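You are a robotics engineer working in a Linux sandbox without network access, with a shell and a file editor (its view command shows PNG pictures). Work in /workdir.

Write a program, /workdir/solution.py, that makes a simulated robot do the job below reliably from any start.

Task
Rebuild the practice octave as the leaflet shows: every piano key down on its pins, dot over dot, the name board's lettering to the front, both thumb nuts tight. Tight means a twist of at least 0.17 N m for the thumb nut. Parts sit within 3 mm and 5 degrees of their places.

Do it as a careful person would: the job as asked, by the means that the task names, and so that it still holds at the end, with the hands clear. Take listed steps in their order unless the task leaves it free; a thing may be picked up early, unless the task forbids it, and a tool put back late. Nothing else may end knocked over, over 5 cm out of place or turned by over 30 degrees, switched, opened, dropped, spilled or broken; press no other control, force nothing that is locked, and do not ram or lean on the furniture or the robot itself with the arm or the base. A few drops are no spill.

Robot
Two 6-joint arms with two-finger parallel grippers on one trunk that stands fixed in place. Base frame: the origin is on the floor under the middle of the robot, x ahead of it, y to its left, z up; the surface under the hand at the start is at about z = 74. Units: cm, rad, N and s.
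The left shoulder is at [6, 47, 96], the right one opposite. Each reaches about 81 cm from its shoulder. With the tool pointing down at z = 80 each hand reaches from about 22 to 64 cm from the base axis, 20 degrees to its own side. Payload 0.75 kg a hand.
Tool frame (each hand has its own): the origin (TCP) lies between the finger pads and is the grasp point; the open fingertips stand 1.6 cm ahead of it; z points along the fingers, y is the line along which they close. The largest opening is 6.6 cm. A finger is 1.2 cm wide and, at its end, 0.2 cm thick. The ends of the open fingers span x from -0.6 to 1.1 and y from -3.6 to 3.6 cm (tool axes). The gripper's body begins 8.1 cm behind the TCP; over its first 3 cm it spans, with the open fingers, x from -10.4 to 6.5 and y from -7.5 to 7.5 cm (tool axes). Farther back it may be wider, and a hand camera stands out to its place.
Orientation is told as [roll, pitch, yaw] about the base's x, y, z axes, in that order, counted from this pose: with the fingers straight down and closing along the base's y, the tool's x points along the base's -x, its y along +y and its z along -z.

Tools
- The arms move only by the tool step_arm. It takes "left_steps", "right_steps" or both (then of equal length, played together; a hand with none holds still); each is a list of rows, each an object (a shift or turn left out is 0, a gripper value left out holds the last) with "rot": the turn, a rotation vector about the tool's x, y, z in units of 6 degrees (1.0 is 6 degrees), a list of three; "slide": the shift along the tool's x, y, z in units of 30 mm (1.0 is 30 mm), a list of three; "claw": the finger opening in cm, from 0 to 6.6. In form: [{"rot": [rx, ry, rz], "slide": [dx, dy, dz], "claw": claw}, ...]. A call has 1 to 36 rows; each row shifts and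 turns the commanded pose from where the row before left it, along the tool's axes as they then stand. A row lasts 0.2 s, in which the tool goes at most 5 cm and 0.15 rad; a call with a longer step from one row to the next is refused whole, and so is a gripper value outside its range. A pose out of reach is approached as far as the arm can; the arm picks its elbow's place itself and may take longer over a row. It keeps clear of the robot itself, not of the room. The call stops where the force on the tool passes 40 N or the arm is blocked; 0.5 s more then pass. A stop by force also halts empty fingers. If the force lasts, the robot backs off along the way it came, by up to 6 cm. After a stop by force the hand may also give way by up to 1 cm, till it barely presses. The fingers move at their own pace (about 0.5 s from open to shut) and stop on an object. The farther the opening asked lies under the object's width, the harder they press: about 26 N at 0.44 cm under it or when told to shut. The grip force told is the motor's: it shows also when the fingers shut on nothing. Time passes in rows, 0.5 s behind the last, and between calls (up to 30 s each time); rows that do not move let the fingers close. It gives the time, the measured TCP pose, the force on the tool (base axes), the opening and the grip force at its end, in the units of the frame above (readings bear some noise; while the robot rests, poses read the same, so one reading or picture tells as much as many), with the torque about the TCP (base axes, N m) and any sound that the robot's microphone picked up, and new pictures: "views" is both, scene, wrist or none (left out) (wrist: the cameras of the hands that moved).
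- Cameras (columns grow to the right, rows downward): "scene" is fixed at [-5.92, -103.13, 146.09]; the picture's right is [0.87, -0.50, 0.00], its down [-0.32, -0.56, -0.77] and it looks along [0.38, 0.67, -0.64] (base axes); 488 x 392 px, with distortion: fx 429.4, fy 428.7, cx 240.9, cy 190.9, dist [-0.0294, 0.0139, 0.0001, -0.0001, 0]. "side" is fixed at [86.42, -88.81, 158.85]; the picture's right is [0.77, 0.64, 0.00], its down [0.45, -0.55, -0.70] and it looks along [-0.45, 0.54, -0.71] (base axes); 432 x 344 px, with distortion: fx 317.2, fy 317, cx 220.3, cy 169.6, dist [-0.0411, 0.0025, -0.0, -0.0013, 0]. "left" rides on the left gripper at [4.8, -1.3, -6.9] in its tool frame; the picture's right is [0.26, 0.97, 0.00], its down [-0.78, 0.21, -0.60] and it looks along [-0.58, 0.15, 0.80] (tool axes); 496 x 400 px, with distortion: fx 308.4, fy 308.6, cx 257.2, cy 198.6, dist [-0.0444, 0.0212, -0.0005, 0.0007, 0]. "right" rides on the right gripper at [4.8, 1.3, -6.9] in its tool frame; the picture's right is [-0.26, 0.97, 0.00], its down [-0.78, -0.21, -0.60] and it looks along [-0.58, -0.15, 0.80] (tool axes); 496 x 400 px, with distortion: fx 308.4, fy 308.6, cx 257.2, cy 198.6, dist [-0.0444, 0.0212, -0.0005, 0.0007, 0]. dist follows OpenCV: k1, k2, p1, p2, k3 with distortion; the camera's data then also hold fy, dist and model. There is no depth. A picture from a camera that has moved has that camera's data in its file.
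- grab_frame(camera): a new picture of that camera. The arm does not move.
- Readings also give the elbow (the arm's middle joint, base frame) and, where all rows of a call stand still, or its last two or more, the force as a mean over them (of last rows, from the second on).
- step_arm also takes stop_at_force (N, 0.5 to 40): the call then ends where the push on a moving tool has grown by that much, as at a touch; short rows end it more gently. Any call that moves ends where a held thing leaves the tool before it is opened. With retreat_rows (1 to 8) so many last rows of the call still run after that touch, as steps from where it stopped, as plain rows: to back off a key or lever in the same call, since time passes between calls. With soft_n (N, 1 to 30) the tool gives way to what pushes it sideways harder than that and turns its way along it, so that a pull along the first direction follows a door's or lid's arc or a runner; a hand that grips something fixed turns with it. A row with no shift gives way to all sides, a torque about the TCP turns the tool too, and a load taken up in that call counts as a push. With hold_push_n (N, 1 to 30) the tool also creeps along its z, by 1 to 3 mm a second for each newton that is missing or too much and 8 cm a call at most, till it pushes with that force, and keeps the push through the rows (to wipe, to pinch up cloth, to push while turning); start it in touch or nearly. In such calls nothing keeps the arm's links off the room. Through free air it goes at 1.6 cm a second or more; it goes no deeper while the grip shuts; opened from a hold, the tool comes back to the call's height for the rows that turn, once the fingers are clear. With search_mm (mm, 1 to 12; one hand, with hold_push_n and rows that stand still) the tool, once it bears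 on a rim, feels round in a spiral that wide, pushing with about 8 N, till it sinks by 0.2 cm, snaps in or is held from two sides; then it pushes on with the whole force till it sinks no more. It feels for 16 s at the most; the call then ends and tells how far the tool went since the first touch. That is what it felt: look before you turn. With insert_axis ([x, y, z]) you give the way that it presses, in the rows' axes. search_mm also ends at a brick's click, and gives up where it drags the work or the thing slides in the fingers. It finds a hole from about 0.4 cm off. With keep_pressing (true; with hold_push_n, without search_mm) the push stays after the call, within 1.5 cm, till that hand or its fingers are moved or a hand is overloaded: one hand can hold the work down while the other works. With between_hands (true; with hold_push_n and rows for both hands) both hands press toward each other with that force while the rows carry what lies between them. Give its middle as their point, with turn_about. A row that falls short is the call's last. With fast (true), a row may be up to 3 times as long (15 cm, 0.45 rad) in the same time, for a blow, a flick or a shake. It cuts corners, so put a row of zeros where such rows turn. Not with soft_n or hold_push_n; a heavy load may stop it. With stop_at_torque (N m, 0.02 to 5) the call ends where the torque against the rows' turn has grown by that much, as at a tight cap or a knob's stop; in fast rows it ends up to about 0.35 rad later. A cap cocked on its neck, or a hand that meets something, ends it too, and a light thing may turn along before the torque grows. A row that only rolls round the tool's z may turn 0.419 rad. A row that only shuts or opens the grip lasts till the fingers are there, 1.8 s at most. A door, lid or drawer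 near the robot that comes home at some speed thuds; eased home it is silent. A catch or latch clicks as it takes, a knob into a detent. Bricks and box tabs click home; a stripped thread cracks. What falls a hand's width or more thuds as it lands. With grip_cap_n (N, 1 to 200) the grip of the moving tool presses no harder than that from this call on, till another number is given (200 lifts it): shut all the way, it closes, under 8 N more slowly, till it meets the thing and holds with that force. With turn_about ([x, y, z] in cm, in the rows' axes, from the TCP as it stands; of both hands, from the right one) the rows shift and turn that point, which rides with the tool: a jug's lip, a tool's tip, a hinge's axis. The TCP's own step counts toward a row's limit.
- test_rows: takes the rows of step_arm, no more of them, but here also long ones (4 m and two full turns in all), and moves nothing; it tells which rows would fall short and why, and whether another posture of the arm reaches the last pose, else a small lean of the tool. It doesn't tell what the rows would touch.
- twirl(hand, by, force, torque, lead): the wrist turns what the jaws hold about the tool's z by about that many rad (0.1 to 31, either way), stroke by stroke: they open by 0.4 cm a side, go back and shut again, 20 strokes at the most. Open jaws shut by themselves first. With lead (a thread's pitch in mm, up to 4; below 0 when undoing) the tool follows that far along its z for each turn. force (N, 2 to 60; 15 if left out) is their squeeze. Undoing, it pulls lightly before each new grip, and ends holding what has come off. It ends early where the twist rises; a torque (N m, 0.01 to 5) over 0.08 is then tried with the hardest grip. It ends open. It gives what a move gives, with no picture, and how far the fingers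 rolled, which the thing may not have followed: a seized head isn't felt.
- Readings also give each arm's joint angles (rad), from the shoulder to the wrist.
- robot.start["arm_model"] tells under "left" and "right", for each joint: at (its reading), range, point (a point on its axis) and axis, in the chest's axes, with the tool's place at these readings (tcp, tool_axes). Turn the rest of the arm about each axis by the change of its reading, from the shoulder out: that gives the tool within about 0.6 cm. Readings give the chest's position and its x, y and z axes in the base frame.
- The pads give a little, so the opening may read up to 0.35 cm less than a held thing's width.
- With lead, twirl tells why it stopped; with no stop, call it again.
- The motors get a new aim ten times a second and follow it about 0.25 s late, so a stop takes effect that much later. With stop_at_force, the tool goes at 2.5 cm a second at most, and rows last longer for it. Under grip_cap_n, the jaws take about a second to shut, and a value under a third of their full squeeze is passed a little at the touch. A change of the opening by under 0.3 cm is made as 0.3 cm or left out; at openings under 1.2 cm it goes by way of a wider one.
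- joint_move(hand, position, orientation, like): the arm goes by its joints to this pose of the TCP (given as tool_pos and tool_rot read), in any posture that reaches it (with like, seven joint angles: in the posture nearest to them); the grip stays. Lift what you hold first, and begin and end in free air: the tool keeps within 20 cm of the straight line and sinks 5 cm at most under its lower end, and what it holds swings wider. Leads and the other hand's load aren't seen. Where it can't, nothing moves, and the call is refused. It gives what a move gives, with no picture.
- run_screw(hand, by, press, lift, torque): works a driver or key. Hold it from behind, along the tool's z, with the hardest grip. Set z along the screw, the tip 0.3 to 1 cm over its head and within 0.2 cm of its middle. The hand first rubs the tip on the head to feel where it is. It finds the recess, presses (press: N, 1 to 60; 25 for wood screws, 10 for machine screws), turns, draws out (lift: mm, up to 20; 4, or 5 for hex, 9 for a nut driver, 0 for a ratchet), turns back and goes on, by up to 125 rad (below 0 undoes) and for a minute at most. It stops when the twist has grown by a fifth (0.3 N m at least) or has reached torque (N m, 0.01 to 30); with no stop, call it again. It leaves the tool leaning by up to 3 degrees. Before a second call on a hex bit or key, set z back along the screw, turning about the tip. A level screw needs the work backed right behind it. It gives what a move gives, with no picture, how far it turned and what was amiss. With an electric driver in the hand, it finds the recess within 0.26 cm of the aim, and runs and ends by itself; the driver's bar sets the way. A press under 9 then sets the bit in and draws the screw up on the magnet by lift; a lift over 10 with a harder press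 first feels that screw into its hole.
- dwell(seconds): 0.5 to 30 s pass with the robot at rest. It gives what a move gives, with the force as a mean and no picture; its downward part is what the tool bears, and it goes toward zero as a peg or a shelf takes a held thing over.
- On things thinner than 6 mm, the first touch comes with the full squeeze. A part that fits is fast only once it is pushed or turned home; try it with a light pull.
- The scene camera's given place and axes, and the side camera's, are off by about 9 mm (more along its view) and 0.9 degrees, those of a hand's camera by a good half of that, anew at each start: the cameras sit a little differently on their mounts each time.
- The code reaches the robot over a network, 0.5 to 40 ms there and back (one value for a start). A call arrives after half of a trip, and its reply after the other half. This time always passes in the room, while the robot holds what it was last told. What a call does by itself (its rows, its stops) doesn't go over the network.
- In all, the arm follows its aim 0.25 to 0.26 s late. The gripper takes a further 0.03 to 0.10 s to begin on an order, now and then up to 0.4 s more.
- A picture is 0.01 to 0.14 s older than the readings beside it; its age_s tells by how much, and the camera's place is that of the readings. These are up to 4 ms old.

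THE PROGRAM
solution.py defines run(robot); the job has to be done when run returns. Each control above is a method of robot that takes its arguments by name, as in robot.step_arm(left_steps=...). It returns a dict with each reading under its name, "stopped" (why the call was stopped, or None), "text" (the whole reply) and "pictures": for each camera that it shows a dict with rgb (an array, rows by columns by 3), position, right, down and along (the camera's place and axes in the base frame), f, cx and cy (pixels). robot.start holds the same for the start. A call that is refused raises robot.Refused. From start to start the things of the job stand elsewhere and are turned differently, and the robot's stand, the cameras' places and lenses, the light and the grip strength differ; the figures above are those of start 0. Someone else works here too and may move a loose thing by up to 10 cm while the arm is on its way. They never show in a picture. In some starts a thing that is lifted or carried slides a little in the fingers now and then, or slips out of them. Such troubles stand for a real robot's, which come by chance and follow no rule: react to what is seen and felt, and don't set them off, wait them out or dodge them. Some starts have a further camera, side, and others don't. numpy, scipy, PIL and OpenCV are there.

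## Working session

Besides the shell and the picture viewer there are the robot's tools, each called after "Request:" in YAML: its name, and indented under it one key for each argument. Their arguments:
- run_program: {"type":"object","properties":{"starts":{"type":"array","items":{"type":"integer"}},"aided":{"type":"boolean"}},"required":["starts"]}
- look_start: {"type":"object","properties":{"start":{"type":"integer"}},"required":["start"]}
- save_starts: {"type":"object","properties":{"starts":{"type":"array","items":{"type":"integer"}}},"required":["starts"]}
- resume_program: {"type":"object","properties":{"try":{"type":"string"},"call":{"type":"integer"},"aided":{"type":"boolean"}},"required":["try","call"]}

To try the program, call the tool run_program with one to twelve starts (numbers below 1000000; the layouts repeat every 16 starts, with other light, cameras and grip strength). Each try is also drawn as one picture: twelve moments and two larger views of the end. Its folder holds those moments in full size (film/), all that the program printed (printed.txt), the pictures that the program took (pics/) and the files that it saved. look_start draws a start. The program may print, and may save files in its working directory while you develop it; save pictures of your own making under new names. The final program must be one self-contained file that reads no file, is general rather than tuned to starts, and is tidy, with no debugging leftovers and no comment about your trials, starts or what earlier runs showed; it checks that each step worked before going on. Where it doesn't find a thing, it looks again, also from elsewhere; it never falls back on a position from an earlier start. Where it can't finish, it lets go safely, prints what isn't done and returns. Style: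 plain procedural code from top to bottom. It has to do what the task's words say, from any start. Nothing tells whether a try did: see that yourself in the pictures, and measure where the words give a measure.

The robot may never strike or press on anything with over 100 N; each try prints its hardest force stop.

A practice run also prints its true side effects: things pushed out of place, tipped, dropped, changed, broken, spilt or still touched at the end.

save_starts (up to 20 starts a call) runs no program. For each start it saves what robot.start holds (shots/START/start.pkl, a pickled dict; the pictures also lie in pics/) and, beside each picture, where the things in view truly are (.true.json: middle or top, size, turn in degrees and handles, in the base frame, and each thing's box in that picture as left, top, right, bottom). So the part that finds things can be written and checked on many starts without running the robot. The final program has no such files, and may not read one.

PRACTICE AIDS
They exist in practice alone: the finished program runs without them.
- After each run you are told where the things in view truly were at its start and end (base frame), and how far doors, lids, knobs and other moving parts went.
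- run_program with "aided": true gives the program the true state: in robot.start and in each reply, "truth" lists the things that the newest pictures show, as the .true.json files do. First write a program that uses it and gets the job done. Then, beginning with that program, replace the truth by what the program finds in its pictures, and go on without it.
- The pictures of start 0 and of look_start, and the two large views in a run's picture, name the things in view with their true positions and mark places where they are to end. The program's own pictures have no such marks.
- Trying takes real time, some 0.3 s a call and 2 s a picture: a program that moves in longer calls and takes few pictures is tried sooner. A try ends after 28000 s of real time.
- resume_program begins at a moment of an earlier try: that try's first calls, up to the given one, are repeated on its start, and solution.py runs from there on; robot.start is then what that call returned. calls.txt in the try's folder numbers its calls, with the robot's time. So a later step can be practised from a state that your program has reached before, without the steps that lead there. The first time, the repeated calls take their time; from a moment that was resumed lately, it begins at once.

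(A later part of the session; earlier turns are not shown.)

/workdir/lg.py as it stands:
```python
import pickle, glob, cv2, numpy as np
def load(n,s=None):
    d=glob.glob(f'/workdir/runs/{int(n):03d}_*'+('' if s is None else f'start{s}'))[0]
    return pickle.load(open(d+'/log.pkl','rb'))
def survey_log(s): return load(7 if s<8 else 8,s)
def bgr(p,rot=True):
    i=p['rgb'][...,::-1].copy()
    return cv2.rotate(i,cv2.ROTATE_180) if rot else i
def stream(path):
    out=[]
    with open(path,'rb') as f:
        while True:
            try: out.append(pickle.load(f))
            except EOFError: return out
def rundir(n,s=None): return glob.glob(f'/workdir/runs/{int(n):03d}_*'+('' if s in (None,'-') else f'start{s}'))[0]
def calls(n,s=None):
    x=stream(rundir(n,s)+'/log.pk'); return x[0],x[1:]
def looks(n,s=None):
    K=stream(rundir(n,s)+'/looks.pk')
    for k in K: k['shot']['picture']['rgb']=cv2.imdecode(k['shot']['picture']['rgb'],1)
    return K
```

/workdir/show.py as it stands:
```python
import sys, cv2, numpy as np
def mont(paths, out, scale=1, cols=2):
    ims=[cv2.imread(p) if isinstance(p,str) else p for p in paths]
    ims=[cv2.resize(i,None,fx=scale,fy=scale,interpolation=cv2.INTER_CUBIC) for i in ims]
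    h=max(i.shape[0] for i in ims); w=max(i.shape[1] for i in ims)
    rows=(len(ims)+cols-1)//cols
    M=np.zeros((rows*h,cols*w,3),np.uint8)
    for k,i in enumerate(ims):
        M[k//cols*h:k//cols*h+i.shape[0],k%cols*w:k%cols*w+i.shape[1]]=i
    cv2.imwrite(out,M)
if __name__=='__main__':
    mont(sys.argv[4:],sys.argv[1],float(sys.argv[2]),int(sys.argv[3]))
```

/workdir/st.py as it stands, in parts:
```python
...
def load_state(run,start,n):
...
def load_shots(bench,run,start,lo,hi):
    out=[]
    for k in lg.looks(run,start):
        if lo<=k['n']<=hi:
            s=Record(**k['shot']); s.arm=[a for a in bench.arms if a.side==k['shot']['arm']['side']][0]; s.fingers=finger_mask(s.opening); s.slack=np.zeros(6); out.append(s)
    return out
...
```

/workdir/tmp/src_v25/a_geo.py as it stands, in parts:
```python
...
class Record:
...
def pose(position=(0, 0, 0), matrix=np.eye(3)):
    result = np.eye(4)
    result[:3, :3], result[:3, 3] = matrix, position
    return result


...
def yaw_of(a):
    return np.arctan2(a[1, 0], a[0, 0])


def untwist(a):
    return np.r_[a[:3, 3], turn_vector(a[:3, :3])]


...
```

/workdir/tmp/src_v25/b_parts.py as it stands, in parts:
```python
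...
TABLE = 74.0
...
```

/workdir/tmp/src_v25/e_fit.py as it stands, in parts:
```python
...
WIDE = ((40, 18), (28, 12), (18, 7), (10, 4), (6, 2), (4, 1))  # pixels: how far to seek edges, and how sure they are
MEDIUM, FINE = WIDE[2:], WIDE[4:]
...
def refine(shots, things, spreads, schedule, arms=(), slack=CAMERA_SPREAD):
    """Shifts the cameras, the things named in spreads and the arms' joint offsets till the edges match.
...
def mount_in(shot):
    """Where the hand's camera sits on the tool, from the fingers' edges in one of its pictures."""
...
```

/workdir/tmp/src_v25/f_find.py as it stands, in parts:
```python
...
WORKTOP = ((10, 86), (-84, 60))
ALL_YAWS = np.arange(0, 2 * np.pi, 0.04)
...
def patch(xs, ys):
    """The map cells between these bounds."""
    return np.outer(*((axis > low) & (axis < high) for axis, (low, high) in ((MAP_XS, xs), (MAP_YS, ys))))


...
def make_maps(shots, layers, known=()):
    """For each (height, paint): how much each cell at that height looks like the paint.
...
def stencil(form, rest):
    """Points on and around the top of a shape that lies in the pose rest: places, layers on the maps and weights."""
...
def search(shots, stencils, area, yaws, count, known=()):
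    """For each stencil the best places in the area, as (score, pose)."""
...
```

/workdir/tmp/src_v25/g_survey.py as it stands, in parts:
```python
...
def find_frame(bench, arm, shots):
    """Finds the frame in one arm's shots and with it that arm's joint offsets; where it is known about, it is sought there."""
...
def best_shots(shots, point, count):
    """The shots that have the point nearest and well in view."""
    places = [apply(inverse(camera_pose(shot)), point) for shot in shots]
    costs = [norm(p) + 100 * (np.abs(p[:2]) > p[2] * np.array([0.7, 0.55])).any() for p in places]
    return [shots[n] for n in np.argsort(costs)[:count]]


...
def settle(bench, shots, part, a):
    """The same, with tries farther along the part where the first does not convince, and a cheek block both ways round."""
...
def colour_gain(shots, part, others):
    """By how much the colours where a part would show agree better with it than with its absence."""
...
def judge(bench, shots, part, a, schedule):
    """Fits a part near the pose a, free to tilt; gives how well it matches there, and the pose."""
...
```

View /workdir/tmp/a.png

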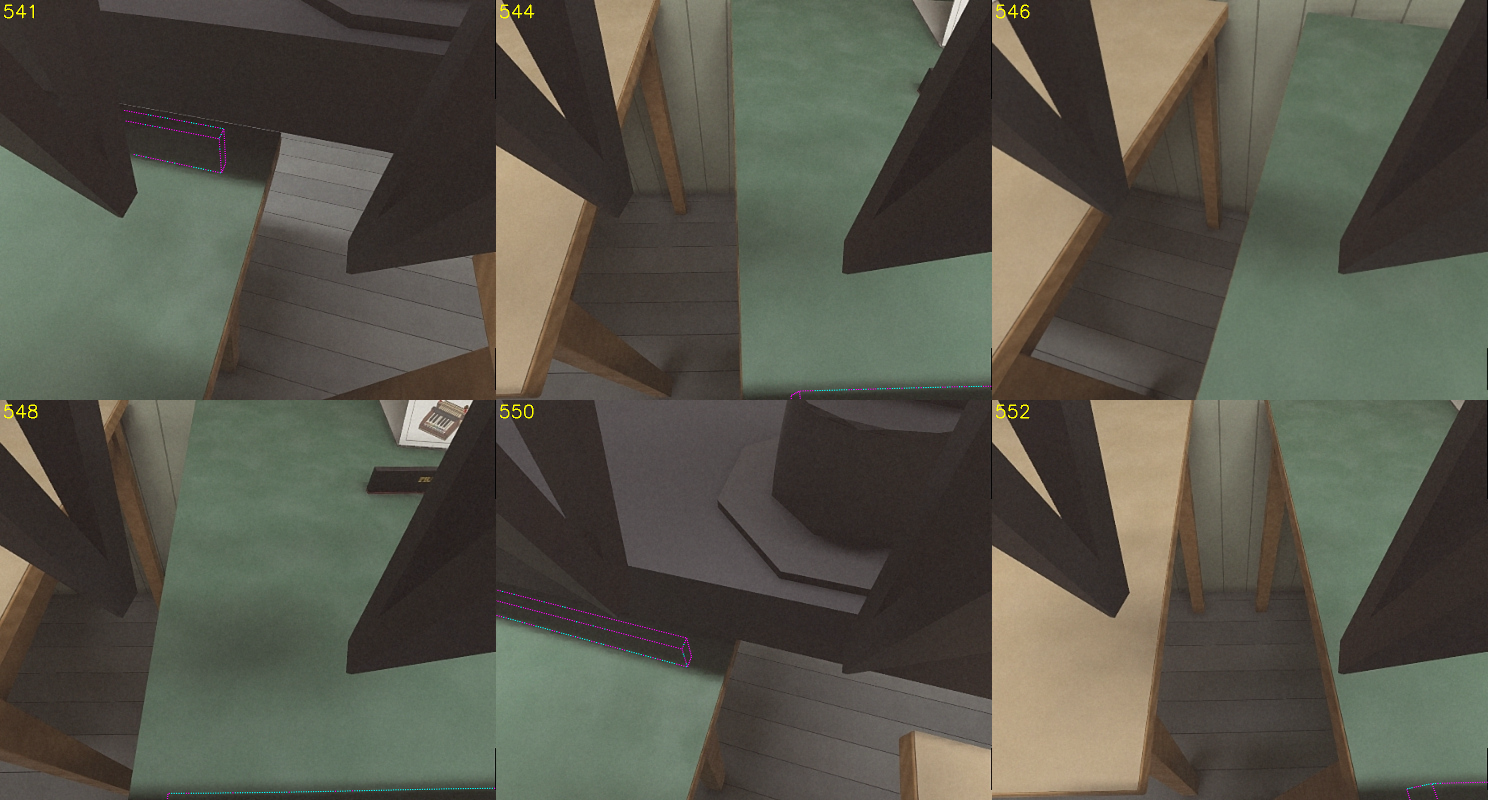

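```bash
cd /workdir; cat src/g_survey.py; W=200 ./nt.sh 27 96 0 60 | grep -v checkpoint | head
```

```text
# ---------------------------------------------------------------- the first look round

FRAME_AREA = ((14, 45), (-44, 16))


def find_frame(bench, arm, shots):
    """Finds the frame in one arm's shots and with it that arm's joint offsets; where it is known about, it is sought there."""
    frame, pattern = bench.frame, stencil(bench.frame.form, pose(Z * TABLE))
    hits, area = [], patch(*FRAME_AREA)
    if frame.pose is not None:
        hits, area = [(1.0, frame.pose, shot) for shot in shots], patch_round(frame.pose, 7)
    hits += [(*hit, shot) for shot in shots for hit in search([shot], [pattern], area, np.arange(-0.4, 0.41, 0.04), 2)[0]]
    hits.sort(key=lambda hit: -hit[0])
    for score, frame.pose, first in hits[:8]:
        arm.offsets = np.zeros(6)
        for shot in shots:
            shot.slack = np.zeros(6)
        for chosen in ([first], shots):
            match = refine(chosen, [frame], {frame: lying(frame.pose, 10, 0.3)}, WIDE, [arm])[frame]
            if match.share < 0.35:
                break
        else:
            return frame.pose
    frame.pose = None
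    raise Setback("the frame is not in sight")


def join_arms(bench, seen):
    """Turns each arm about its shoulder till both see the frame in one place."""
    swings = [np.r_[np.cross(Z, a[:3, 3] - arm.shoulder)[:2], 25] for arm, a in zip(bench.arms, seen)]
    apart = gap(*seen)[[0, 1, 5]] * [1, 1, 25]
    angles = np.linalg.lstsq(np.c_[swings[0], -swings[1]], apart, rcond=None)[0]
    for arm, angle in zip(bench.arms, angles):
        arm.offsets = arm.offsets + angle * np.eye(6)[0]
    first = bench.arms[0]
    bench.frame.pose = pose(first.shoulder, turn(Z * angles[0])) @ pose(-first.shoulder) @ seen[0]


def footprint(form, a, margin=0.0):
    return cv2.convexHull(np.float32([corner[:2] + margin * np.array(side) for corner in apply(a, form.corners.reshape(-1, 3))
                                      for side in ((1, 0), (0, 1), (-1, 0), (0, -1))]))


def uncovered(bench, outlines):
    """The map cells of the table that lie outside these footprints."""
    cells = bench.worktop.copy()
    for outline in outlines:
        rows, columns = cells_at(outline[:, 0])
        cv2.fillConvexPoly(cells, np.c_[columns, rows].astype(np.int32), 0)
    return cells


def top_of(thing):
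    return apply(thing.pose, thing.form.corners)[..., 2].max()


def taken(bench, part, a):
    """Whether a good share of the room that the part would fill in the pose a belongs to another thing."""
    own = footprint(part.form, a)
    return any(cv2.intersectConvexConvex(own, footprint(thing.form, thing.pose))[0] > 0.3 * cv2.contourArea(own)
               and top_of(thing) > a[2, 3] + 0.5 for thing in bench.things
               if thing.pose is not None and thing not in (part, bench.platform))


def sample_tints(shots, things, part, points, normal):
    """Tints of points on one face of a part (NaN where hidden), from the shot that shows them best, and how well."""
    best, found = 0, None
    for shot in shots:
        shown, bodies = bodies_in(shot, things)
        if part in shown:
            a = bodies[shown.index(part)][1]
            places = apply(a, points)
            flat = places[:, :2] / np.maximum(places[:, 2:], 0.1)
            clear = cast(bodies + masks_in(shot), flat).depth > places[:, 2] - 0.3
            clear &= colours_at(shot.picture, flat[None])[1][0]
            middle = places.mean(0)
            size = -(a[:3, :3] @ normal) @ middle / norm(middle) ** 2 * clear.mean() ** 2
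            if size > best and clear.mean() > 0.6:
                best, found = size, cv2.remap(tints(shot), *to_pixels(shot.picture, flat[None]), cv2.INTER_LINEAR)[0]
                found[~clear] = np.nan
    return best, found


def dot_name(shots, things, key):
    """Which white key this is, by the colour of its dot; None where the dot does not show."""
    ring = [(-11.17 + 0.55 * np.cos(angle), 0.55 * np.sin(angle), 1.8) for angle in np.arange(18) * np.pi / 9]
    beside = [(-11.17 + ahead * x, aside * y, 1.8) for x, y in ((0.75, 0.8), (1.0, 0.55), (1.1, 0.1))
              for ahead in (1, -1) for aside in (1, -1)]
    size, found = sample_tints(shots, things, key, ring + beside, Z)
    if size < 0.01:
        return None
    dot = found[:18] - np.nanmedian(found[18:], axis=0)
    dot = np.nanmedian(dot[np.argsort(-np.abs(dot).sum(1))[:12]], axis=0)
    known = (LOG_PAINTS[[PAINT[colour] for colour in WHITE_KEYS]] - LOG_PAINTS[PAINT["white"]]) @ TINT_AXES.T
    misses = np.hypot(np.angle((dot[1:] @ (1, 1j)) / (known[:, 1:] @ (1, 1j))), 0.7 * (dot[0] - 0.9 * known[:, 0]))
    return list(WHITE_KEYS)[misses.argmin()] + " key" if misses.min() < 0.4 and norm(dot[1:]) > 0.13 else None


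def lettered_side(shots, things, board):
    """On which side of its y axis the name board has its gold lettering: 1, -1, or None where neither side shows."""
    sides = []
    for side in (1, -1):
        points = [(x, side * 0.51, z) for x in np.linspace(-4.5, 4.5, 70) for z in np.linspace(1.2, 2.7, 10)]
        size, found = sample_tints(shots, things, board, points, Y * side)
        if size > 0.006:
            low, high = np.nanpercentile(found[:, 2], (20, 92))
            sides.append((size, side if high - low > 0.1 else -side))
    return max(sides)[1] if sides else None


def underside(shots, things, bar):
    """Where the name board has its felt or the front strip its pin holes: 1 below, -1 on top, 0 where neither face shows."""
    votes = [(0.0, 0)]
    for side, end in itertools.product((1, -1), (8, -8)):
        points = [(end + x / 10, y, bar.form.high[2] if side < 0 else SHADE) for y in (-0.15, 0, 0.15) for x in range(-15, 16)]
        size, found = sample_tints(shots, things, bar, points, -Z * side)
        if size > 0.008 and np.isfinite(found).all():
            pit = cv2.morphologyEx(found[:, 0].reshape(3, -1).copy(), cv2.MORPH_BLACKHAT, np.ones((1, 11)))[:, 5:-5].max()
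            marked = np.median(found[:, 1]) > 0.06 if bar.kind == "name" else pit > 0.03 + 6 * size
            votes.append((3 * size, side) if marked else (size, -side))
    return max(votes)[1]


def best_shots(shots, point, count):
    """The shots that have the point nearest and well in view."""
    places = [apply(inverse(camera_pose(shot)), point) for shot in shots]
    costs = [norm(p) + 100 * (np.abs(p[:2]) > p[2] * np.array([0.7, 0.55])).any() for p in places]
    return [shots[n] for n in np.argsort(costs)[:count]]


def try_place(bench, shots, part, a):
    """Fits a part to the shots near the pose a; gives the share of its edges that were found."""
    part.pose = a
    chosen = [Record(**vars(shot)) for shot in best_shots(shots, a[:3, 3], 3)]
    return refine(chosen, [part, *near(bench, part, 3)], {part: lying(a, 1.0, 0.08)}, WIDE[3:])[part].share


def settle(bench, shots, part, a):
    """The same, with tries farther along the part where the first does not convince, and a cheek block both ways round."""
    best = (-1, a)
    for along in (0, 1.6, -1.6, 3.2, -3.2):
        for yaw in (0, np.pi) if part.kind == "cheek" else (0,):
            share = try_place(bench, shots, part, nudged(a @ pose(X * along), np.r_[0, 0, 0, Z * yaw]))
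            best = max(best, (share, part.pose), key=lambda item: item[0])
        if best[0] > 0.42 or part.kind == "nut":
            break
    share, part.pose = best
    return share


def near(bench, part, distance):
    outline = footprint(part.form, part.pose, distance)
    return [thing for thing in bench.things if thing is not part and thing.pose is not None
            and cv2.intersectConvexConvex(outline, footprint(thing.form, thing.pose))[0] > 0]


def locate(bench, shots):
    """Seeks the parts that stand upright on the table."""
    models = {part.kind: Record(**vars(part)) for part in bench.parts if part.pose is None}.values()
    results = search(shots, [stencil(model.form, pose(Z * TABLE)) for model in models], patch(*WORKTOP), ALL_YAWS, 14)
    hits = sorted(((*hit, model) for model, found in zip(models, results) for hit in found if hit[0] > 0.5), key=lambda hit: -hit[0])
    for score, a, model in hits + [hit for hit in hits if hit[2].kind == "white"][:8]:
        kin = ("white", "wide") if model.kind in ("white", "wide") else (model.kind,)
        wanted = [part for part in bench.parts if part.pose is None and part.kind in kin]
        if not wanted or taken(bench, model, a):
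            continue
        part = wanted[0]
        if len(kin) > 1:
            probe = Record(**vars(model))
            share = settle(bench, shots, probe, a)
            name = dot_name(shots, [probe, *near(bench, probe, 10)], probe)
            named = [key for key in wanted if key.name == name]
            if not named:
                for key in wanted:
                    key.last_seen = probe.pose if key.last_seen is None and name is None and share > 0.25 else key.last_seen
                continue
            part = named[0]
            a = probe.pose @ pose(Y * (model.tail - part.tail))
        if settle(bench, shots, part, a) < 0.25 or taken(bench, part, part.pose):
            part.pose = None
        elif part.kind == "name":
            orient(bench, shots, part)


def orient(bench, shots, bar):
    """Of the four poses in which a bar has the same outline, takes the likeliest that agrees with its marks."""
    before, things = bar.pose if bar.last_seen is None else bar.last_seen, [bar, *near(bench, bar, 10)]
    front = lettered_side(shots, things, bar) if bar.kind == "name" else 0
    below = underside(shots, things, bar) if bar.kind in ("name", "strip") else 0
    if front is None:
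        return lose(bar)
    flips = [turned_over(bar, axis * np.pi) for axis in (0 * X, X, Y, Z)]
    alike = [bar.pose @ flip for flip in flips if front * flip[1, 1] >= 0 and below * flip[2, 2] >= 0]
    bar.pose = max(alike, key=lambda a: 2 * a[2, 2] + a[:3, 0] @ before[:3, 0])


# ---------------------------------------------------------------- finding a part that has fallen or been moved

ON_TABLE, ON_SHELF = ((0, TABLE),), ((0, SHELF),)  # pitch and level
ON_THINGS = (*itertools.product((0,), TABLE + np.array([1.7, 3.2, 4.7])), *itertools.product((0.12, -0.12, 0.24, -0.24), (TABLE, TABLE + 2.2)))
ANY_WAY = np.array([1.0, 1.0, 1.0, 0.25, 0.08, 0.08])
NUT_ANY_WAY = np.array([1.0, 1.0, 1.0, 0.25, 0.25, 1e-3])
SURE, LIKELY = 0.38, 0.25


def over_shelf(a):
    return a[0, 3] < SHELF_EDGE + 3 and a[2, 3] > SHELF - 1


def sides_of(part):
    """The sides on which a part can be told to lie; a nut also rests aslant, on its neck and its rim."""
    return {"strip": (0, 1), "rail": (0, 1), "nut": (0, 0.45, 1, 2)}.get(part.kind, range(4))


def colour_gain(shots, part, others):
    """By how much the colours where a part would show agree better with it than with its absence."""
    points = part_points(part)[::1 + 2 * int(part.form.high[0] > 8)]
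    middles = np.array([section(part, along)[0] for along in points[:, 0]])
    points = np.vstack([middles + 0.6 * (points - middles) * way for way in ((1, 1, 1), (1, 1, 0), (1, 0, 1))])
    gains = []
    for shot in shots:
        shown, bodies = bodies_in(shot, [part, *others])
        if part in shown:
            places = apply(bodies[0][1], points)
            flat = places[:, :2] / np.maximum(places[:, 2:], 0.1)
            tint = cv2.remap(tints(shot), *to_pixels(shot.picture, flat[None]), cv2.INTER_LINEAR)[0]
            present, absent = (cast(bodies[first:] + masks_in(shot), flat) for first in (0, 1))
            misses = [(tint - shaded(met, camera_pose(shot)[2, :3]) @ TINT_AXES.T) / (0.4, 0.09, 0.1) for met in (present, absent)]
            gain = np.subtract(*((1 + (miss ** 2).sum(1) / 3) ** -2 for miss in misses))
            gains += list(gain[colours_at(shot.picture, flat[None])[1][0] & (present.body == 0)])
    return sum(gains) / (len(gains) + 5)


def judge(bench, shots, part, a, schedule):
    """Fits a part near the pose a, free to tilt; gives how well it matches there, and the pose."""
    probe = Record(**{**vars(part), "pose": a})
    others, shots = near(bench, probe, 6), best_shots(shots, a[:3, 3], 4)
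    match = refine(shots, [probe, *others], {probe: NUT_ANY_WAY if part.kind == "nut" else ANY_WAY}, schedule, slack=None)[probe]
    spine = apply(probe.pose, [section(part, along)[0] for along in np.linspace(-0.9, 0.9, 13) * part.form.high[0]])
    sunk = clearance(bench, spine) < -0.3 or apply(probe.pose, part_points(part))[:, 2].min() < TABLE - 0.5
    borne = spine[6, 2] > SHELF if spine[6, 0] < SHELF_EDGE else bench.worktop[cells_at(spine[6])]
    colours = np.clip(4 * colour_gain(shots, probe, others), 0.1, 1)
    return (0.7 * match.overall + 0.3 * match.share) * colours * bool(borne and not sunk), probe.pose


def variants(part, a):
    """The part on the same line as in the pose a: on each of its sides, and either way round."""
    yaws = (0,) if part.kind in BARS else (0, np.pi)
    return [a @ turned_over(part, Z * yaw) @ turned_over(part, X * side * np.pi / 2) for yaw in yaws for side in sides_of(part)]


def round_patches(bench, shots, area):
    """Poses on top of the frame where a round patch of a nut's size stands out from what is round it."""
    places = np.argwhere(area & patch_round(bench.frame.pose @ pose(X * 12), 15)) * CELL + (MAP_XS[0], MAP_YS[0])
    if not len(places):
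        return []
    met = cast([(thing.form, pose((0, 0, 9000), DOWN) @ thing.pose) for thing in [bench.frame, *bench.parts]
                if thing is bench.frame or thing.base], places * [-1, 1] / (9000 - TABLE - 4))
    places = np.c_[places, np.where(met.body < 0, TABLE, 9000 - met.depth)]
    ring, contrast = np.array([(np.cos(angle), np.sin(angle)) for angle in np.arange(16) * np.pi / 8]), 0
    for shot in shots:
        middles = apply(inverse(camera_pose(shot)), places + Z * 0.8)[:, None]
        pixels = [to_pixels(shot.picture, (middles[..., :2] + radius * ring) / np.maximum(middles[..., 2:], 0.1)) for radius in (0.8, 1.6)]
        steps = np.subtract(*(cv2.remap(tints(shot), *where, cv2.INTER_LINEAR) for where in pixels)) / (0.2, 0.06, 0.08)
        contrast += np.minimum(np.abs(np.median(steps, axis=1)).sum(1), 2) * cv2.remap(open_pixels(shot), *pixels[1], 0).min(1)
    found = []
    while len(found) < 12:
        found.append(pose(places[contrast.argmax()]))
        contrast[np.linalg.norm(places - found[-1][:3, 3], axis=1) < 1.5] = 0
    return found


def best_pose(bench, shots, part, area):
    """Seeks one part whichever way it lies, on the table or on other things; gives how well it matches and the pose."""
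    tried, outlines = [(0.0, part.last_seen)], [footprint(thing.form, thing.pose) for thing in bench.things if thing.pose is not None]
    searches = [(ON_TABLE, uncovered(bench, outlines) > 0), (ON_THINGS, patch((SHELF_EDGE, np.inf), WORKTOP[1]) & (bench.worktop > 0))]
    if part.last_seen is not None and over_shelf(part.last_seen):
        searches.insert(0, (ON_SHELF, patch((0, SHELF_EDGE), WORKTOP[1])))
    for tilts, cells in searches:
        patterns = [stencil(part.form, shifted(tilted(part, side, pitch), Z * level)) for side in sides_of(part) for pitch, level in tilts]
        hits = sorted(sum(search(shots, patterns, area & cells, ALL_YAWS, 3, bench.things), []), key=lambda hit: -hit[0])
        seeds, lines = [], []
        for score, a in hits:
            line = apply(a, [(along * part.form.high[0], 0, part.form.high[2] / 2) for along in (1, -1)])
            if len(lines) < 7 and all(min(np.abs(line - other).max(), np.abs(line[::-1] - other).max()) > 1.3 for other in lines):
                lines.append(line)
                seeds += variants(part, a)
        if part.last_seen is not None:
            seeds += [part.last_seen, *near_place(bench, part)] * (tilts is ON_TABLE)
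        if part.kind == "nut" and tilts is ON_THINGS:
            seeds += [a @ tilted(part, side, 0) for a in round_patches(bench, shots, area) for side in (0, 1, 2)]
        rough = sorted((judge(bench, shots, part, a, WIDE[2:5]) for a in seeds), key=lambda item: -item[0])
        better = [judge(bench, shots, part, a @ pose(X * along), WIDE[3:]) for score, a in rough[:3]
                  for along in (0, 1.2, -1.2)[:1 if part.kind == "nut" else 3]]
        tried += [item for item in better if fits_name(bench, shots, part, item[1])]
        best = max(tried, key=lambda item: item[0])
        if best[0] > SURE and tilts is not ON_SHELF:
            again = [judge(bench, shots, part, a, WIDE[2:]) for a in variants(part, best[1])[1:]]
            return max([best, *again], key=lambda item: item[0])
    return best


def near_place(bench, part):
    """Poses in which the part would be in its place or hang over it."""
    return [bench.frame.pose @ part.place @ pose(Z * (height + abs(pitch) * part.form.high[0]), turn(Y * pitch))
            for height in (0, 1.5) for pitch in (0, 0.06, -0.06, 0.12, -0.12)]


def fits_name(bench, shots, part, a):
    """Whether nothing tells against this being the part: a white key must not show another's dot."""
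    probe = Record(**{**vars(part), "pose": a})
    return part.kind not in ("white", "wide") or dot_name(shots, [probe, *near(bench, probe, 10)], probe) in (part.name, None)


def lay(bench, shots, part, a):
    """Takes the pose a as the part's; one that leans on nothing or is nearly level is made to rest on the table or the shelf."""
    part.pose, middle, tried = a, section(part, 0.0)[0], []
    alone = clearance(bench, apply(a, part_points(part)), [part, bench.platform]) > 0.9
    alone, sides = alone and all(other.pose is not None for other in bench.parts), sides_up(part, 0.3)
    if part.kind == "nut":
        a, sides, alone = nut_lie(a)[0], sides_of(part), alone or apply(a, part_points(part))[:, 2].min() < TABLE + 0.55
    for side in sides:
        rest = resting(part, side)
        rest = flat_pose(0, 0, SHELF if over_shelf(a) else TABLE, yaw_of(a @ inverse(rest))) @ rest
        rest = shifted(rest, apply(a - rest, middle) * [1, 1, 0])
        if alone or np.abs(apply(rest - a, part_points(part))[:, 2]).max() < 0.55:
            tried.append((try_place(bench, shots, part, rest), part.pose))
    part.pose, part.askew = max(tried, key=lambda item: item[0], default=(0, a))[1], not tried


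def adopt(bench, shots, part, a):
    """Takes in that the part was found in the pose a; if that is its place, it counts as put on the frame."""
    lay(bench, shots, part, a)
    if part.kind in BARS:
        orient(bench, shots, part)
    if part.pose is None or part.pose[2, 2] < 0.95:
        return
    corners = apply(inverse(bench.frame.pose @ part.place) @ part.pose, part.form.corners)
    if (corners > part.form.low - 0.45).all() and (corners < part.form.high + 0.45 + Z * 0.5 * (part.kind == "nut")).all():
        part.base = bench.frame
[38] frame shift [1.5 0. 0.] right 0
[44] gripped 0.97 [0.007 0.027 -0.008 -0.001 0.001 -0.001]
[46] dragged [0.5 -0.156 0.] [1.409 0.129 -0.174 -0.006 0.016 0.007] [-12.2, -3.2, -1.1]
[55] frame sought [np.float64(0.6766102923054733), np.float64(0.6765298257135036)] [0.007 -0.109 -0. 0. -0. 0.003]
[55] == red key right 0.0 0 0 False
[57] sight red key right 0.41 0.4 154.0 [0.006 0.079 0. -0. -0. -0.001] [0.078 -0.003 0.131 0.002 -0. -0.001]
[59] sight red key right 0.63 0.63 206.0 [0.04 -0.034 0. 0. 0. 0.] [0.07 -0.076 0.223 -0.001 0. -0.002]
```

```bash
cd /workdir; cat src/f_find.py
```

```text
# ---------------------------------------------------------------- finding things on maps seen from above

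CELL = 0.3
MAP_XS, MAP_YS = np.arange(-12, 110, CELL), np.arange(-108, 84, CELL)
WORKTOP = ((10, 86), (-84, 60))
ALL_YAWS = np.arange(0, 2 * np.pi, 0.04)
TINT_AXES = np.array([[1, 1, 1], [1, -1, 0], [1, 1, -2]], np.float32) / np.array([[3], [1], [2]], np.float32)
TINT_SPREADS = {"table": (0.2, 0.04, 0.03), "white": (0.13, 0.04, 0.06), "black": (0.2, 0.035, 0.035),
                "mahogany": (0.2, 0.08, 0.06), "felt": (0.2, 0.05, 0.04), "wood": (0.14, 0.035, 0.05),
                "board": (0.17, 0.035, 0.05), "brass": (0.2, 0.04, 0.07)}


def cells_at(points):
    """Rows and columns on the maps."""
    cells = ((points[..., :2] - (MAP_XS[0], MAP_YS[0])) / CELL).astype(int)
    return cells[..., 0].clip(0, len(MAP_XS) - 1), cells[..., 1].clip(0, len(MAP_YS) - 1)


def patch(xs, ys):
    """The map cells between these bounds."""
    return np.outer(*((axis > low) & (axis < high) for axis, (low, high) in ((MAP_XS, xs), (MAP_YS, ys))))


def patch_round(a, reach):
    return patch(*((value - reach, value + reach) for value in a[:2, 3]))


def open_pixels(shot):
    """Where a picture is not hidden by the fingers."""
    clear = np.ones(shot.picture["rgb"].shape[:2], np.float32)
    for corners in apply(inverse(shot.arm.mount), shot.fingers.corners):
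        flat = corners[:, :2] / np.maximum(corners[:, 2:], 0.3)
        outline = flat * shot.picture["f"] + (shot.picture["cx"], shot.picture["cy"])
        cv2.fillConvexPoly(clear, cv2.convexHull(outline.astype(np.int32)), 0)
    return cv2.erode(clear, np.ones((11, 11)))


def raw_tints(shot):
    """Brightness and two hues of each pixel."""
    return np.log(cv2.GaussianBlur(shot.picture["rgb"].astype(np.float32), (0, 0), 0.7) + 15) @ TINT_AXES.T


def commonest_hue(shots):
    hues = np.concatenate([raw_tints(shot)[open_pixels(shot) > 0][::7, 1:] for shot in shots])
    counts, first, second = np.histogram2d(*hues.T, 100, ((-0.8, 0.2), (-0.4, 0.6)))
    i, j = np.unravel_index(cv2.GaussianBlur(counts, (0, 0), 3).argmax(), counts.shape)
    return np.array([first[i], second[j]]) + 0.005


@functools.lru_cache(20)
def tints(shot):
    """The picture's tints, evened out by those of the table in it."""
    tint, table = raw_tints(shot), TINT_AXES @ LOG_PAINTS[PAINT["table"]]
    levels = tint[(np.abs(tint[..., 1:] - shot.arm.table_hue).max(2) < 0.06) & (open_pixels(shot) > 0), 0]
    return (tint + table - np.r_[np.median(levels) if len(levels) > 500 else table[0], shot.arm.table_hue]).astype(np.float32)


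def likeness(tint, paint):
    miss = (tint - TINT_AXES @ LOG_PAINTS[PAINT[paint]]) / TINT_SPREADS.get(paint, (0.2, 0.12, 0.14))
    return (1 / (1 + np.exp(np.minimum(0.5 * (miss ** 2).sum(-1), 30) - 3.5))).astype(np.float32)


def expected_paints(shot, things):
    """The paint that the things would show at each pixel."""
    picture = shot.picture
    height, width = picture["rgb"].shape[:2]
    pixels = np.dstack(np.meshgrid(np.arange(1.5, width, 4), np.arange(1.5, height, 4)))
    lens = np.array([[picture["f"], 0, picture["cx"]], [0, picture["f"], picture["cy"]], Z])
    flat = cv2.undistortPoints(pixels.reshape(-1, 1, 2), lens, np.array(picture.get("dist", np.zeros(5))))[:, 0]
    paints = cast(bodies_in(shot, things)[1] + masks_in(shot), flat).paint.reshape(pixels.shape[:2])
    return cv2.resize(paints.astype(np.uint8), (width, height), interpolation=cv2.INTER_NEAREST)


def likenesses(shot, paints, expected):
    """How much each pixel looks like each of the paints. What shows its expected paint counts as table, and half as itself."""
    tint = tints(shot)
    alike = {paint: np.minimum(likeness(tint, paint), np.where(expected == PAINT[paint], np.float32(0.5), 1)) for paint in paints}
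    alike["table"] = sum(likeness(tint, list(PAINTS)[number]) * (expected == number) for number in np.unique(expected))
    return alike


def make_maps(shots, layers, known=()):
    """For each (height, paint): how much each cell at that height looks like the paint.

    A cell counts as table if any shot shows the table through it; of what the shelf hides, nothing is known.
    """
    total, weight = (np.full((len(layers), len(MAP_XS), len(MAP_YS)), prior, np.float32) for prior in (0.004, 0.01))
    for shot in shots:
        expected, clear, camera = expected_paints(shot, known), open_pixels(shot), camera_pose(shot)
        alike, past_shelf = likenesses(shot, {paint for height, paint in layers}, expected), clear * (expected != PAINT["shelf"])
        near = tuple(slice(*np.searchsorted(axis, (middle - 45, middle + 45))) for axis, middle in zip((MAP_XS, MAP_YS), camera[:2, 3]))
        xs, ys = np.meshgrid(MAP_XS[near[0]], MAP_YS[near[1]], indexing="ij")
        for level in {height for height, paint in layers}:
            points = apply(inverse(camera), np.dstack([xs, ys, np.full(xs.shape, level)]))
            pixels = to_pixels(shot.picture, points[..., :2] / np.maximum(points[..., 2:], 0.1))
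            seen, shown = (cv2.remap(mask, *pixels, cv2.INTER_NEAREST) for mask in (clear, past_shelf if level < SHELF else clear))
            steep = shown * ((camera[2, 3] - level) / np.linalg.norm(points, axis=2)) ** 4
            for n, (height, paint) in enumerate(layers):
                if height == level:
                    value = cv2.remap(alike[paint], *pixels, cv2.INTER_LINEAR)
                    if paint == "table":
                        total[n][near] = np.maximum(total[n][near], value * seen)
                        weight[n][near] = np.maximum(weight[n][near], seen)
                    else:
                        total[n][near] += value * steep
                        weight[n][near] += steep
    return np.divide(total, weight, out=total)


def stencil(form, rest):
    """Points on and around the top of a shape that lies in the pose rest: places, layers on the maps and weights."""
    corners = apply(rest, form.corners.reshape(-1, 3))
    spans = [np.linspace(low + 0.3, high - 0.3, min(int((high - low) / 1.2), 9) * 2 + 3)
             for low, high in zip(corners.min(0)[:2], corners.max(0)[:2])]
    points = np.array(list(itertools.product(*(np.r_[span[0] - 0.9, span, span[-1] + 0.9] for span in spans))))
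    met = cast([(form, pose((0, 0, 9000), DOWN) @ rest)], points * [-1, 1] / (9000 - corners[:, 2].max()))
    inside = met.body == 0
    distance = np.linalg.norm(points[:, None] - points[inside], axis=2)
    heights = np.round((9000 - met.depth[inside][distance.argmin(1)] - 0.2) / 0.6) * 0.6 + 0.2
    around = ~inside & (distance.min(1) > 0.8)
    kept = inside | around
    layers = [(round(height, 1), list(PAINTS)[paint]) for height, paint in zip(heights[kept], met.paint[kept])]
    weights = np.where(inside, 0.65 / inside.sum(), 0.35 / around.sum())
    return Record(points=points[kept], layers=layers, weights=weights[kept].astype(np.float32), rest=rest)


def search(shots, stencils, area, yaws, count, known=()):
    """For each stencil the best places in the area, as (score, pose)."""
    layers = sorted({layer for item in stencils for layer in item.layers})
    maps = make_maps(shots, layers, known)
    results = []
    for item in stencils:
        numbers = np.array([layers.index(layer) for layer in item.layers])
        central = numbers[np.linalg.norm(item.points, axis=1) < 1.3]
        seeds = np.flatnonzero(area & (maps[[n for n in central if layers[n][1] != "table"]].max(0) > 0.41))
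        scores = np.zeros((len(yaws), len(seeds)), np.float32)
        for n, yaw in enumerate(yaws):
            rows, columns = np.round(item.points @ turn(Z * yaw)[:2, :2].T / CELL).astype(int).T
            for jump, weight in zip(numbers * area.size + rows * len(MAP_YS) + columns, item.weights):
                scores[n] += weight * maps.ravel()[seeds + jump]
        places = np.c_[MAP_XS[seeds // len(MAP_YS)], MAP_YS[seeds % len(MAP_YS)]]
        best, found = scores.max(0), []
        while len(found) < count and best.any():
            n = best.argmax()
            a = flat_pose(*places[n], 0, yaws[scores[:, n].argmax()])
            found.append((float(best[n]), a @ item.rest))
            best[(np.abs((places - places[n]) @ a[:2, :2]) < item.points.max(0) * [0.8, 1]).all(1)] = 0
        results.append(found)
    return results
```

```bash
cd /workdir; cat > tmp/t23.py <<'EOF'
from st import *
import dev, sys
run,start,hi=map(int,sys.argv[1:4])
bench=load_state(run,start,hi)
shots=load_shots(bench,run,start,0,hi)
for p in bench.parts: p.pose=None
refine(shots,[bench.frame,bench.platform],{},MEDIUM)
part=bench.parts[16]
for k in (15,16):
  part=bench.parts[k]
  hits=search(shots,[stencil(part.form,pose(Z*TABLE))],patch(*WORKTOP),ALL_YAWS,6)[0]
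  for sc,a in hits:
    sh=settle(bench,shots,part,a); b=part.pose; part.pose=None
    print(part.name,round(sc,2),a[:2,3].round(1),round(yaw_of(a),2),'share',round(sh,2),'judge',round(judge(bench,shots,part,b,WIDE[3:])[0],2),'gain',round(colour_gain(best_shots(shots,b[:3,3],4),Record(**{**vars(part),'pose':b}),[]),2))
table=make_maps(shots,[(TABLE,'table')],[bench.frame,bench.platform])[0]
im=np.dstack([table*255,table*255,bench.worktop*255]).astype(np.uint8)[::-1,::-1]
cv2.imwrite('tmp/a.png',cv2.resize(im,None,fx=1.8,fy=1.8))
EOF
python - 27 96 38 < tmp/t23.py
```

```text
front strip 0.81 [57.6 -2.1] 1.6 share 0.46 judge 0.0 gain 0.51
front strip 0.59 [ 58.2 -12.6] -1.52 share 0.05 judge 0.03 gain -0.0
front strip 0.58 [57.3  8.1] 1.6 share 0.03 judge 0.02 gain -0.25
front strip 0.58 [ 57.9 -38.7] 1.88 share 0.13 judge 0.17 gain 0.25
front strip 0.57 [ 63.9 -52.5] -1.68 share 0.05 judge 0.02 gain -0.06
front strip 0.56 [ 54.9 -28.8] 1.84 share 0.1 judge 0.01 gain -0.15
name board 0.66 [29.7 39.9] -3.12 share 0.27 judge 0.36 gain 0.45
name board 0.64 [39.6 40.2] 0.0 share 0.2 judge 0.29 gain 0.49
name board 0.64 [16.5 15.6] 1.64 share 0.0 judge 0.0 gain 0.11
name board 0.61 [54.   3.6] 1.6 share 0.66 judge 0.59 gain 0.48
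name board 0.61 [20.7 48.3] -1.36 share 0.1 judge 0.0 gain 0.51
name board 0.59 [19.5 48.3] 1.8 share 0.09 judge 0.0 gain 0.47
```

View /workdir/tmp/a.png

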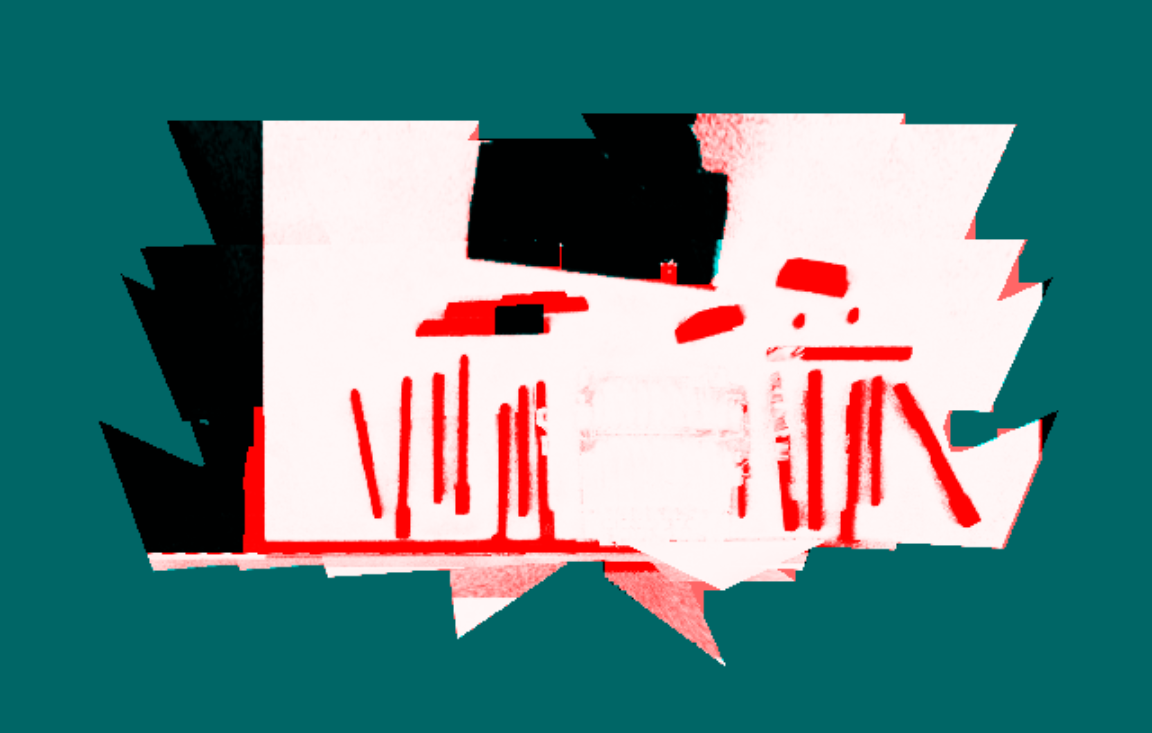

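```bash
cd /workdir; grep -h "sought .* True" runs/02[1-7]_*/notes.txt | awk '{for(i=1;i<=NF;i++) if($i=="True") printf "%s ", $(i+1)}' | tr ' ' '\n' | sort -n | tr '\n' ' '; echo; grep -l "frame is not in sight" runs/0*/notes.txt; cat > tmp/t24.py <<'EOF'
from st import *
import dev, sys, lg
s,L=lg.calls(27,93)
bench=load_state(27,93,0) if 0 else None
ks=[k for k in lg.looks(27,93) if k['n']<=72]
print([(k['n'],k['shot']['arm']['side'][0]) for k in ks])
ims=[]
for k in ks:
    if k['n']<=35:
        im=k['shot']['picture']['rgb'].copy(); cv2.putText(im,str(k['n']),(5,35),0,1.2,(255,255,0),2); ims.append(im)
mont(ims,'/workdir/tmp/a.png',.6,6)
EOF
python - < tmp/t24.py; ls runs/027_start93 | grep state | sort -t_ -k2 -n | head -5
```

```text
0.01 0.01 0.01 0.01 0.01 0.01 0.01 0.01 0.01 0.01 0.01 0.02 0.02 0.02 0.02 0.02 0.02 0.02 0.02 0.02 0.02 0.02 0.02 0.02 0.03 0.03 0.03 0.03 0.03 0.03 0.03 0.03 0.03 0.03 0.03 0.03 0.03 0.03 0.03 0.03 0.03 0.03 0.03 0.03 0.03 0.03 0.03 0.03 0.03 0.04 0.04 0.04 0.04 0.04 0.04 0.04 0.04 0.04 0.05 0.05 0.05 0.12 0.15 0.22 0.3 0.34 0.35 0.36 0.37 0.37 0.38 0.4 0.41 0.41 0.41 0.45 0.45 0.46 0.46 0.48 0.48 0.49 0.49 0.49 0.5 0.52 0.53 0.54 0.55 0.56 0.56 0.56 0.56 0.57 0.57 0.57 0.58 0.59 0.59 0.6 0.6 0.6 0.61 0.61 0.61 0.62 0.64 0.64 0.65 0.66 0.66 0.66 0.66 0.67 0.67 0.67 0.68 0.69 0.7 0.7 0.71 0.71 0.72 0.73 0.76 0.78 
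runs/018_start32/notes.txt
runs/027_start93/notes.txt
[(3, 'r'), (5, 'r'), (7, 'r'), (9, 'r'), (11, 'r'), (13, 'r'), (15, 'r'), (17, 'r'), (19, 'r'), (21, 'r'), (23, 'r'), (25, 'r'), (27, 'r'), (29, 'r'), (31, 'r'), (33, 'r'), (35, 'r'), (37, 'r'), (39, 'r'), (41, 'r'), (43, 'r'), (45, 'r'), (47, 'r'), (49, 'r'), (51, 'r'), (53, 'r'), (55, 'r'), (58, 'l'), (60, 'l'), (62, 'l'), (64, 'l'), (66, 'l'), (68, 'l'), (70, 'l'), (72, 'l')]
state_0.pkl
state_21.pkl
state_35.pkl
state_72.pkl
state_104.pkl
```

View /workdir/tmp/a.png

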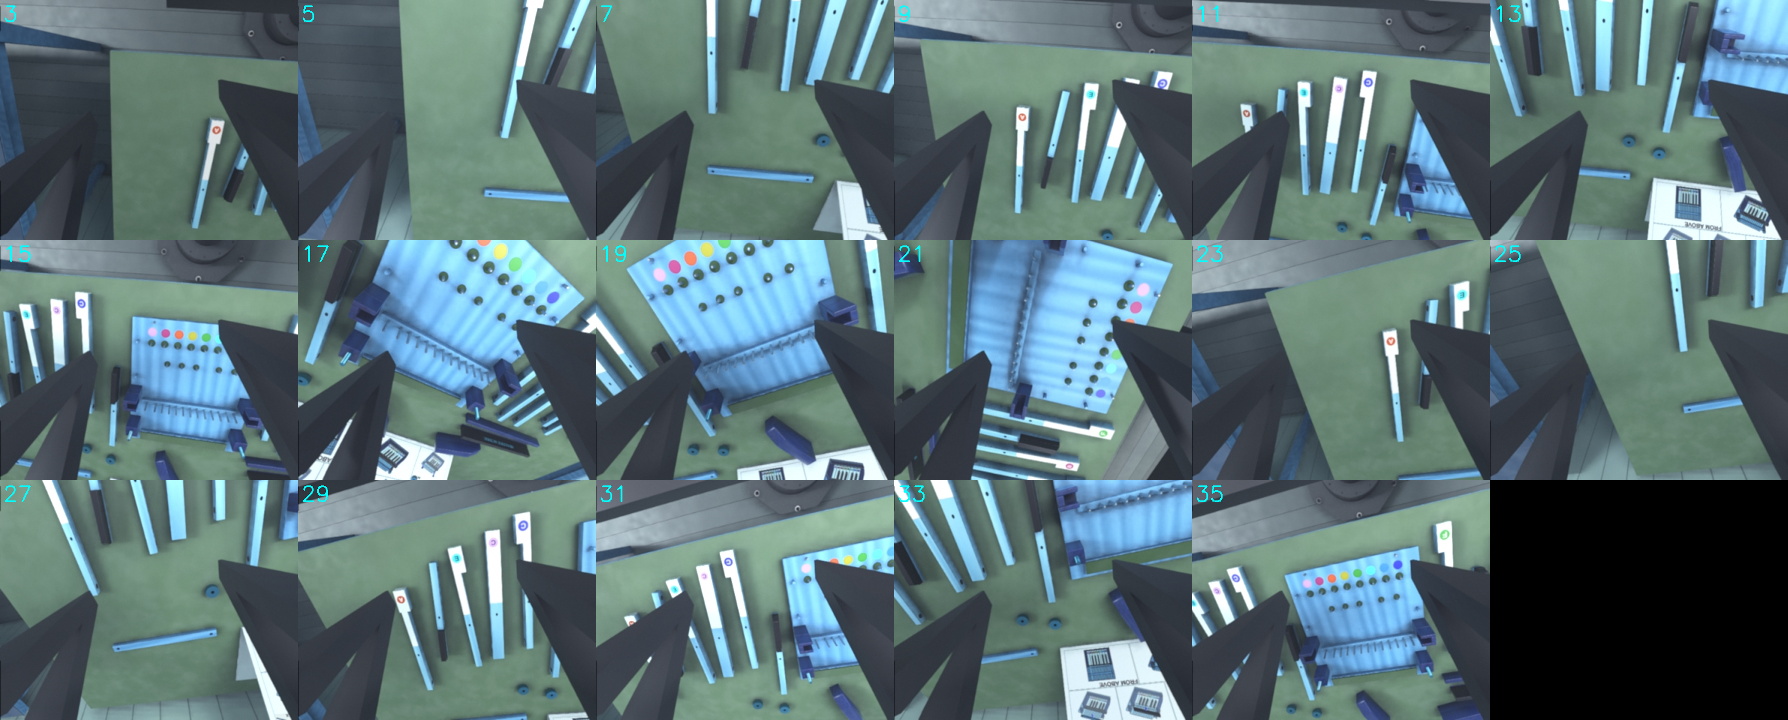

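```bash
cd /workdir; cat > tmp/t25.py <<'EOF'
from st import *
import dev, sys, lg
run,start=27,93
bench=load_state(run,start,72); arm=bench.arms[0]
print('final offsets',arm.offsets,'mount',untwist(arm.mount),'frame',untwist(bench.frame.pose))
b21=load_state(run,start,21); print('mount at 21',untwist(b21.arms[0].mount), b21.arms[0].table_hue, arm.table_hue)
b35=load_state(run,start,35); print('mount at 35',untwist(b35.arms[0].mount))
for b,lo,hi in ((b21,3,15),(b35,23,35),(bench,37,49)):
    for s in load_shots(b,run,start,lo,hi): print('   ',s.n,mount_in(s).round(3))
_r=dev.refine
def r(shots,things,*a,**k):
    p=things[0].pose; m=_r(shots,things,*a,**k); x=m[things[0]]; print('   ',[s.n for s in shots],untwist(p)[[0,1,5]],'->',untwist(things[0].pose)[[0,1,5]],round(x.overall,2),round(x.share,2),round(x.count),shots[0].arm.offsets); return m
dev.refine=r
for b,sel in ((b21,(11,13,15)),(b21,(17,19,21,15)),(b35,(31,33,35))):
    print(sel); sh={s.n:s for s in load_shots(b,run,start,0,40)}
    if sel[0]!=17: b.frame.pose=None; b.arms[0].offsets=np.zeros(6)
    try: find_frame(b,b.arms[0],[sh[n] for n in sel])
    except Setback as e: print(e)
EOF
python - < tmp/t25.py
```

```text
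final offsets [ 0.005  0.     0.003 -0.04   0.062 -0.031] mount [ 5.135  1.328 -6.373 -0.452 -0.58   1.761] frame [30.678 -5.339 74.     0.     0.    -0.011]
mount at 21 [ 5.136  1.324 -6.373 -0.452 -0.58   1.761] [-0.115  0.155] [-0.115  0.155]
mount at 35 [ 5.134  1.322 -6.377 -0.452 -0.579  1.761]
    3 [ 5.716  1.1   -7.717 -0.439 -0.58   1.755]
    5 [ 5.132  1.331 -6.376 -0.451 -0.581  1.761]
    7 [ 5.136  1.323 -6.373 -0.453 -0.58   1.761]
    9 [ 5.137  1.33  -6.368 -0.453 -0.581  1.761]
    11 [ 5.133  1.323 -6.377 -0.452 -0.579  1.761]
    13 [ 5.136  1.32  -6.372 -0.453 -0.58   1.761]
    15 [ 5.132  1.33  -6.37  -0.452 -0.581  1.761]
    23 [ 5.133  1.323 -6.389 -0.451 -0.579  1.761]
    25 [ 5.131  1.322 -6.404 -0.45  -0.579  1.76 ]
    27 [ 5.131  1.323 -6.374 -0.452 -0.579  1.761]
    29 [ 5.133  1.326 -6.376 -0.452 -0.58   1.762]
    31 [ 5.136  1.317 -6.369 -0.452 -0.58   1.76 ]
    33 [ 5.135  1.323 -6.376 -0.452 -0.58   1.761]
    35 [ 5.134  1.336 -6.367 -0.452 -0.581  1.761]
    37 [ 5.521  0.974 -7.537 -0.441 -0.565  1.738]
    39 [ 5.135  1.327 -6.375 -0.452 -0.58   1.761]
    41 [ 5.132  1.334 -6.369 -0.452 -0.581  1.762]
    43 [ 5.136  1.328 -6.368 -0.452 -0.581  1.761]
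    45 [ 5.129  1.326 -6.373 -0.452 -0.579  1.762]
    47 [ 5.133  1.329 -6.374 -0.452 -0.58   1.762]
    49 [ 5.136  1.329 -6.365 -0.452 -0.581  1.761]
(11, 13, 15)
    [15] [31.5  -2.7  -0.12] -> [31.057 -5.454 -0.067] 0.62 0.6 990 [-0.    -0.     0.006 -0.029  0.048  0.017]
    [11, 13, 15] [31.057 -5.454 -0.067] -> [30.944 -5.557 -0.017] 0.6 0.59 1587 [-0.    -0.     0.003 -0.04   0.06  -0.03 ]
(17, 19, 21, 15)
    [17] [30.944 -5.557 -0.017] -> [30.946 -7.483 -0.049] 0.24 0.16 1313 [ 0.001 -0.     0.007 -0.04   0.052 -0.001]
    [19] [30.944 -5.557 -0.017] -> [30.348 -6.945 -0.068] 0.28 0.18 1227 [ 0.    -0.003  0.007 -0.026  0.05   0.018]
    [21] [30.944 -5.557 -0.017] -> [30.77  -7.824 -0.017] 0.33 0.2 1173 [ 0.    -0.002  0.009 -0.04   0.06  -0.029]
    [15] [30.944 -5.557 -0.017] -> [ 31.438 -11.607   0.028] 0.22 0.17 1083 [ 0.001  0.01   0.018 -0.089  0.088  0.024]
    [15] [30.9 -5.7 -0. ] -> [ 31.443 -11.575   0.029] 0.22 0.17 1086 [ 0.001  0.011  0.018 -0.089  0.087  0.024]
    [19] [31.2 -5.7 -0. ] -> [30.339 -6.942 -0.068] 0.27 0.18 1228 [ 0.    -0.003  0.007 -0.026  0.05   0.017]
    [17] [31.5 -4.8 -0. ] -> [31.021 -5.277 -0.048] 0.6 0.59 1342 [ 0.    -0.001  0.007 -0.041  0.056 -0.001]
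    [17, 19, 21, 15] [31.021 -5.277 -0.048] -> [30.909 -5.526 -0.01 ] 0.6 0.58 4677 [-0.     0.     0.005 -0.042  0.06  -0.037]
(31, 33, 35)
    [35] [30.6  -2.7  -0.08] -> [30.857 -5.393 -0.073] 0.62 0.57 1178 [ 0.    -0.     0.006 -0.036  0.041  0.022]
    [31, 33, 35] [30.857 -5.393 -0.073] -> [31.063 -5.504 -0.018] 0.56 0.55 2323 [-0.     0.001  0.004 -0.043  0.054 -0.031]
```

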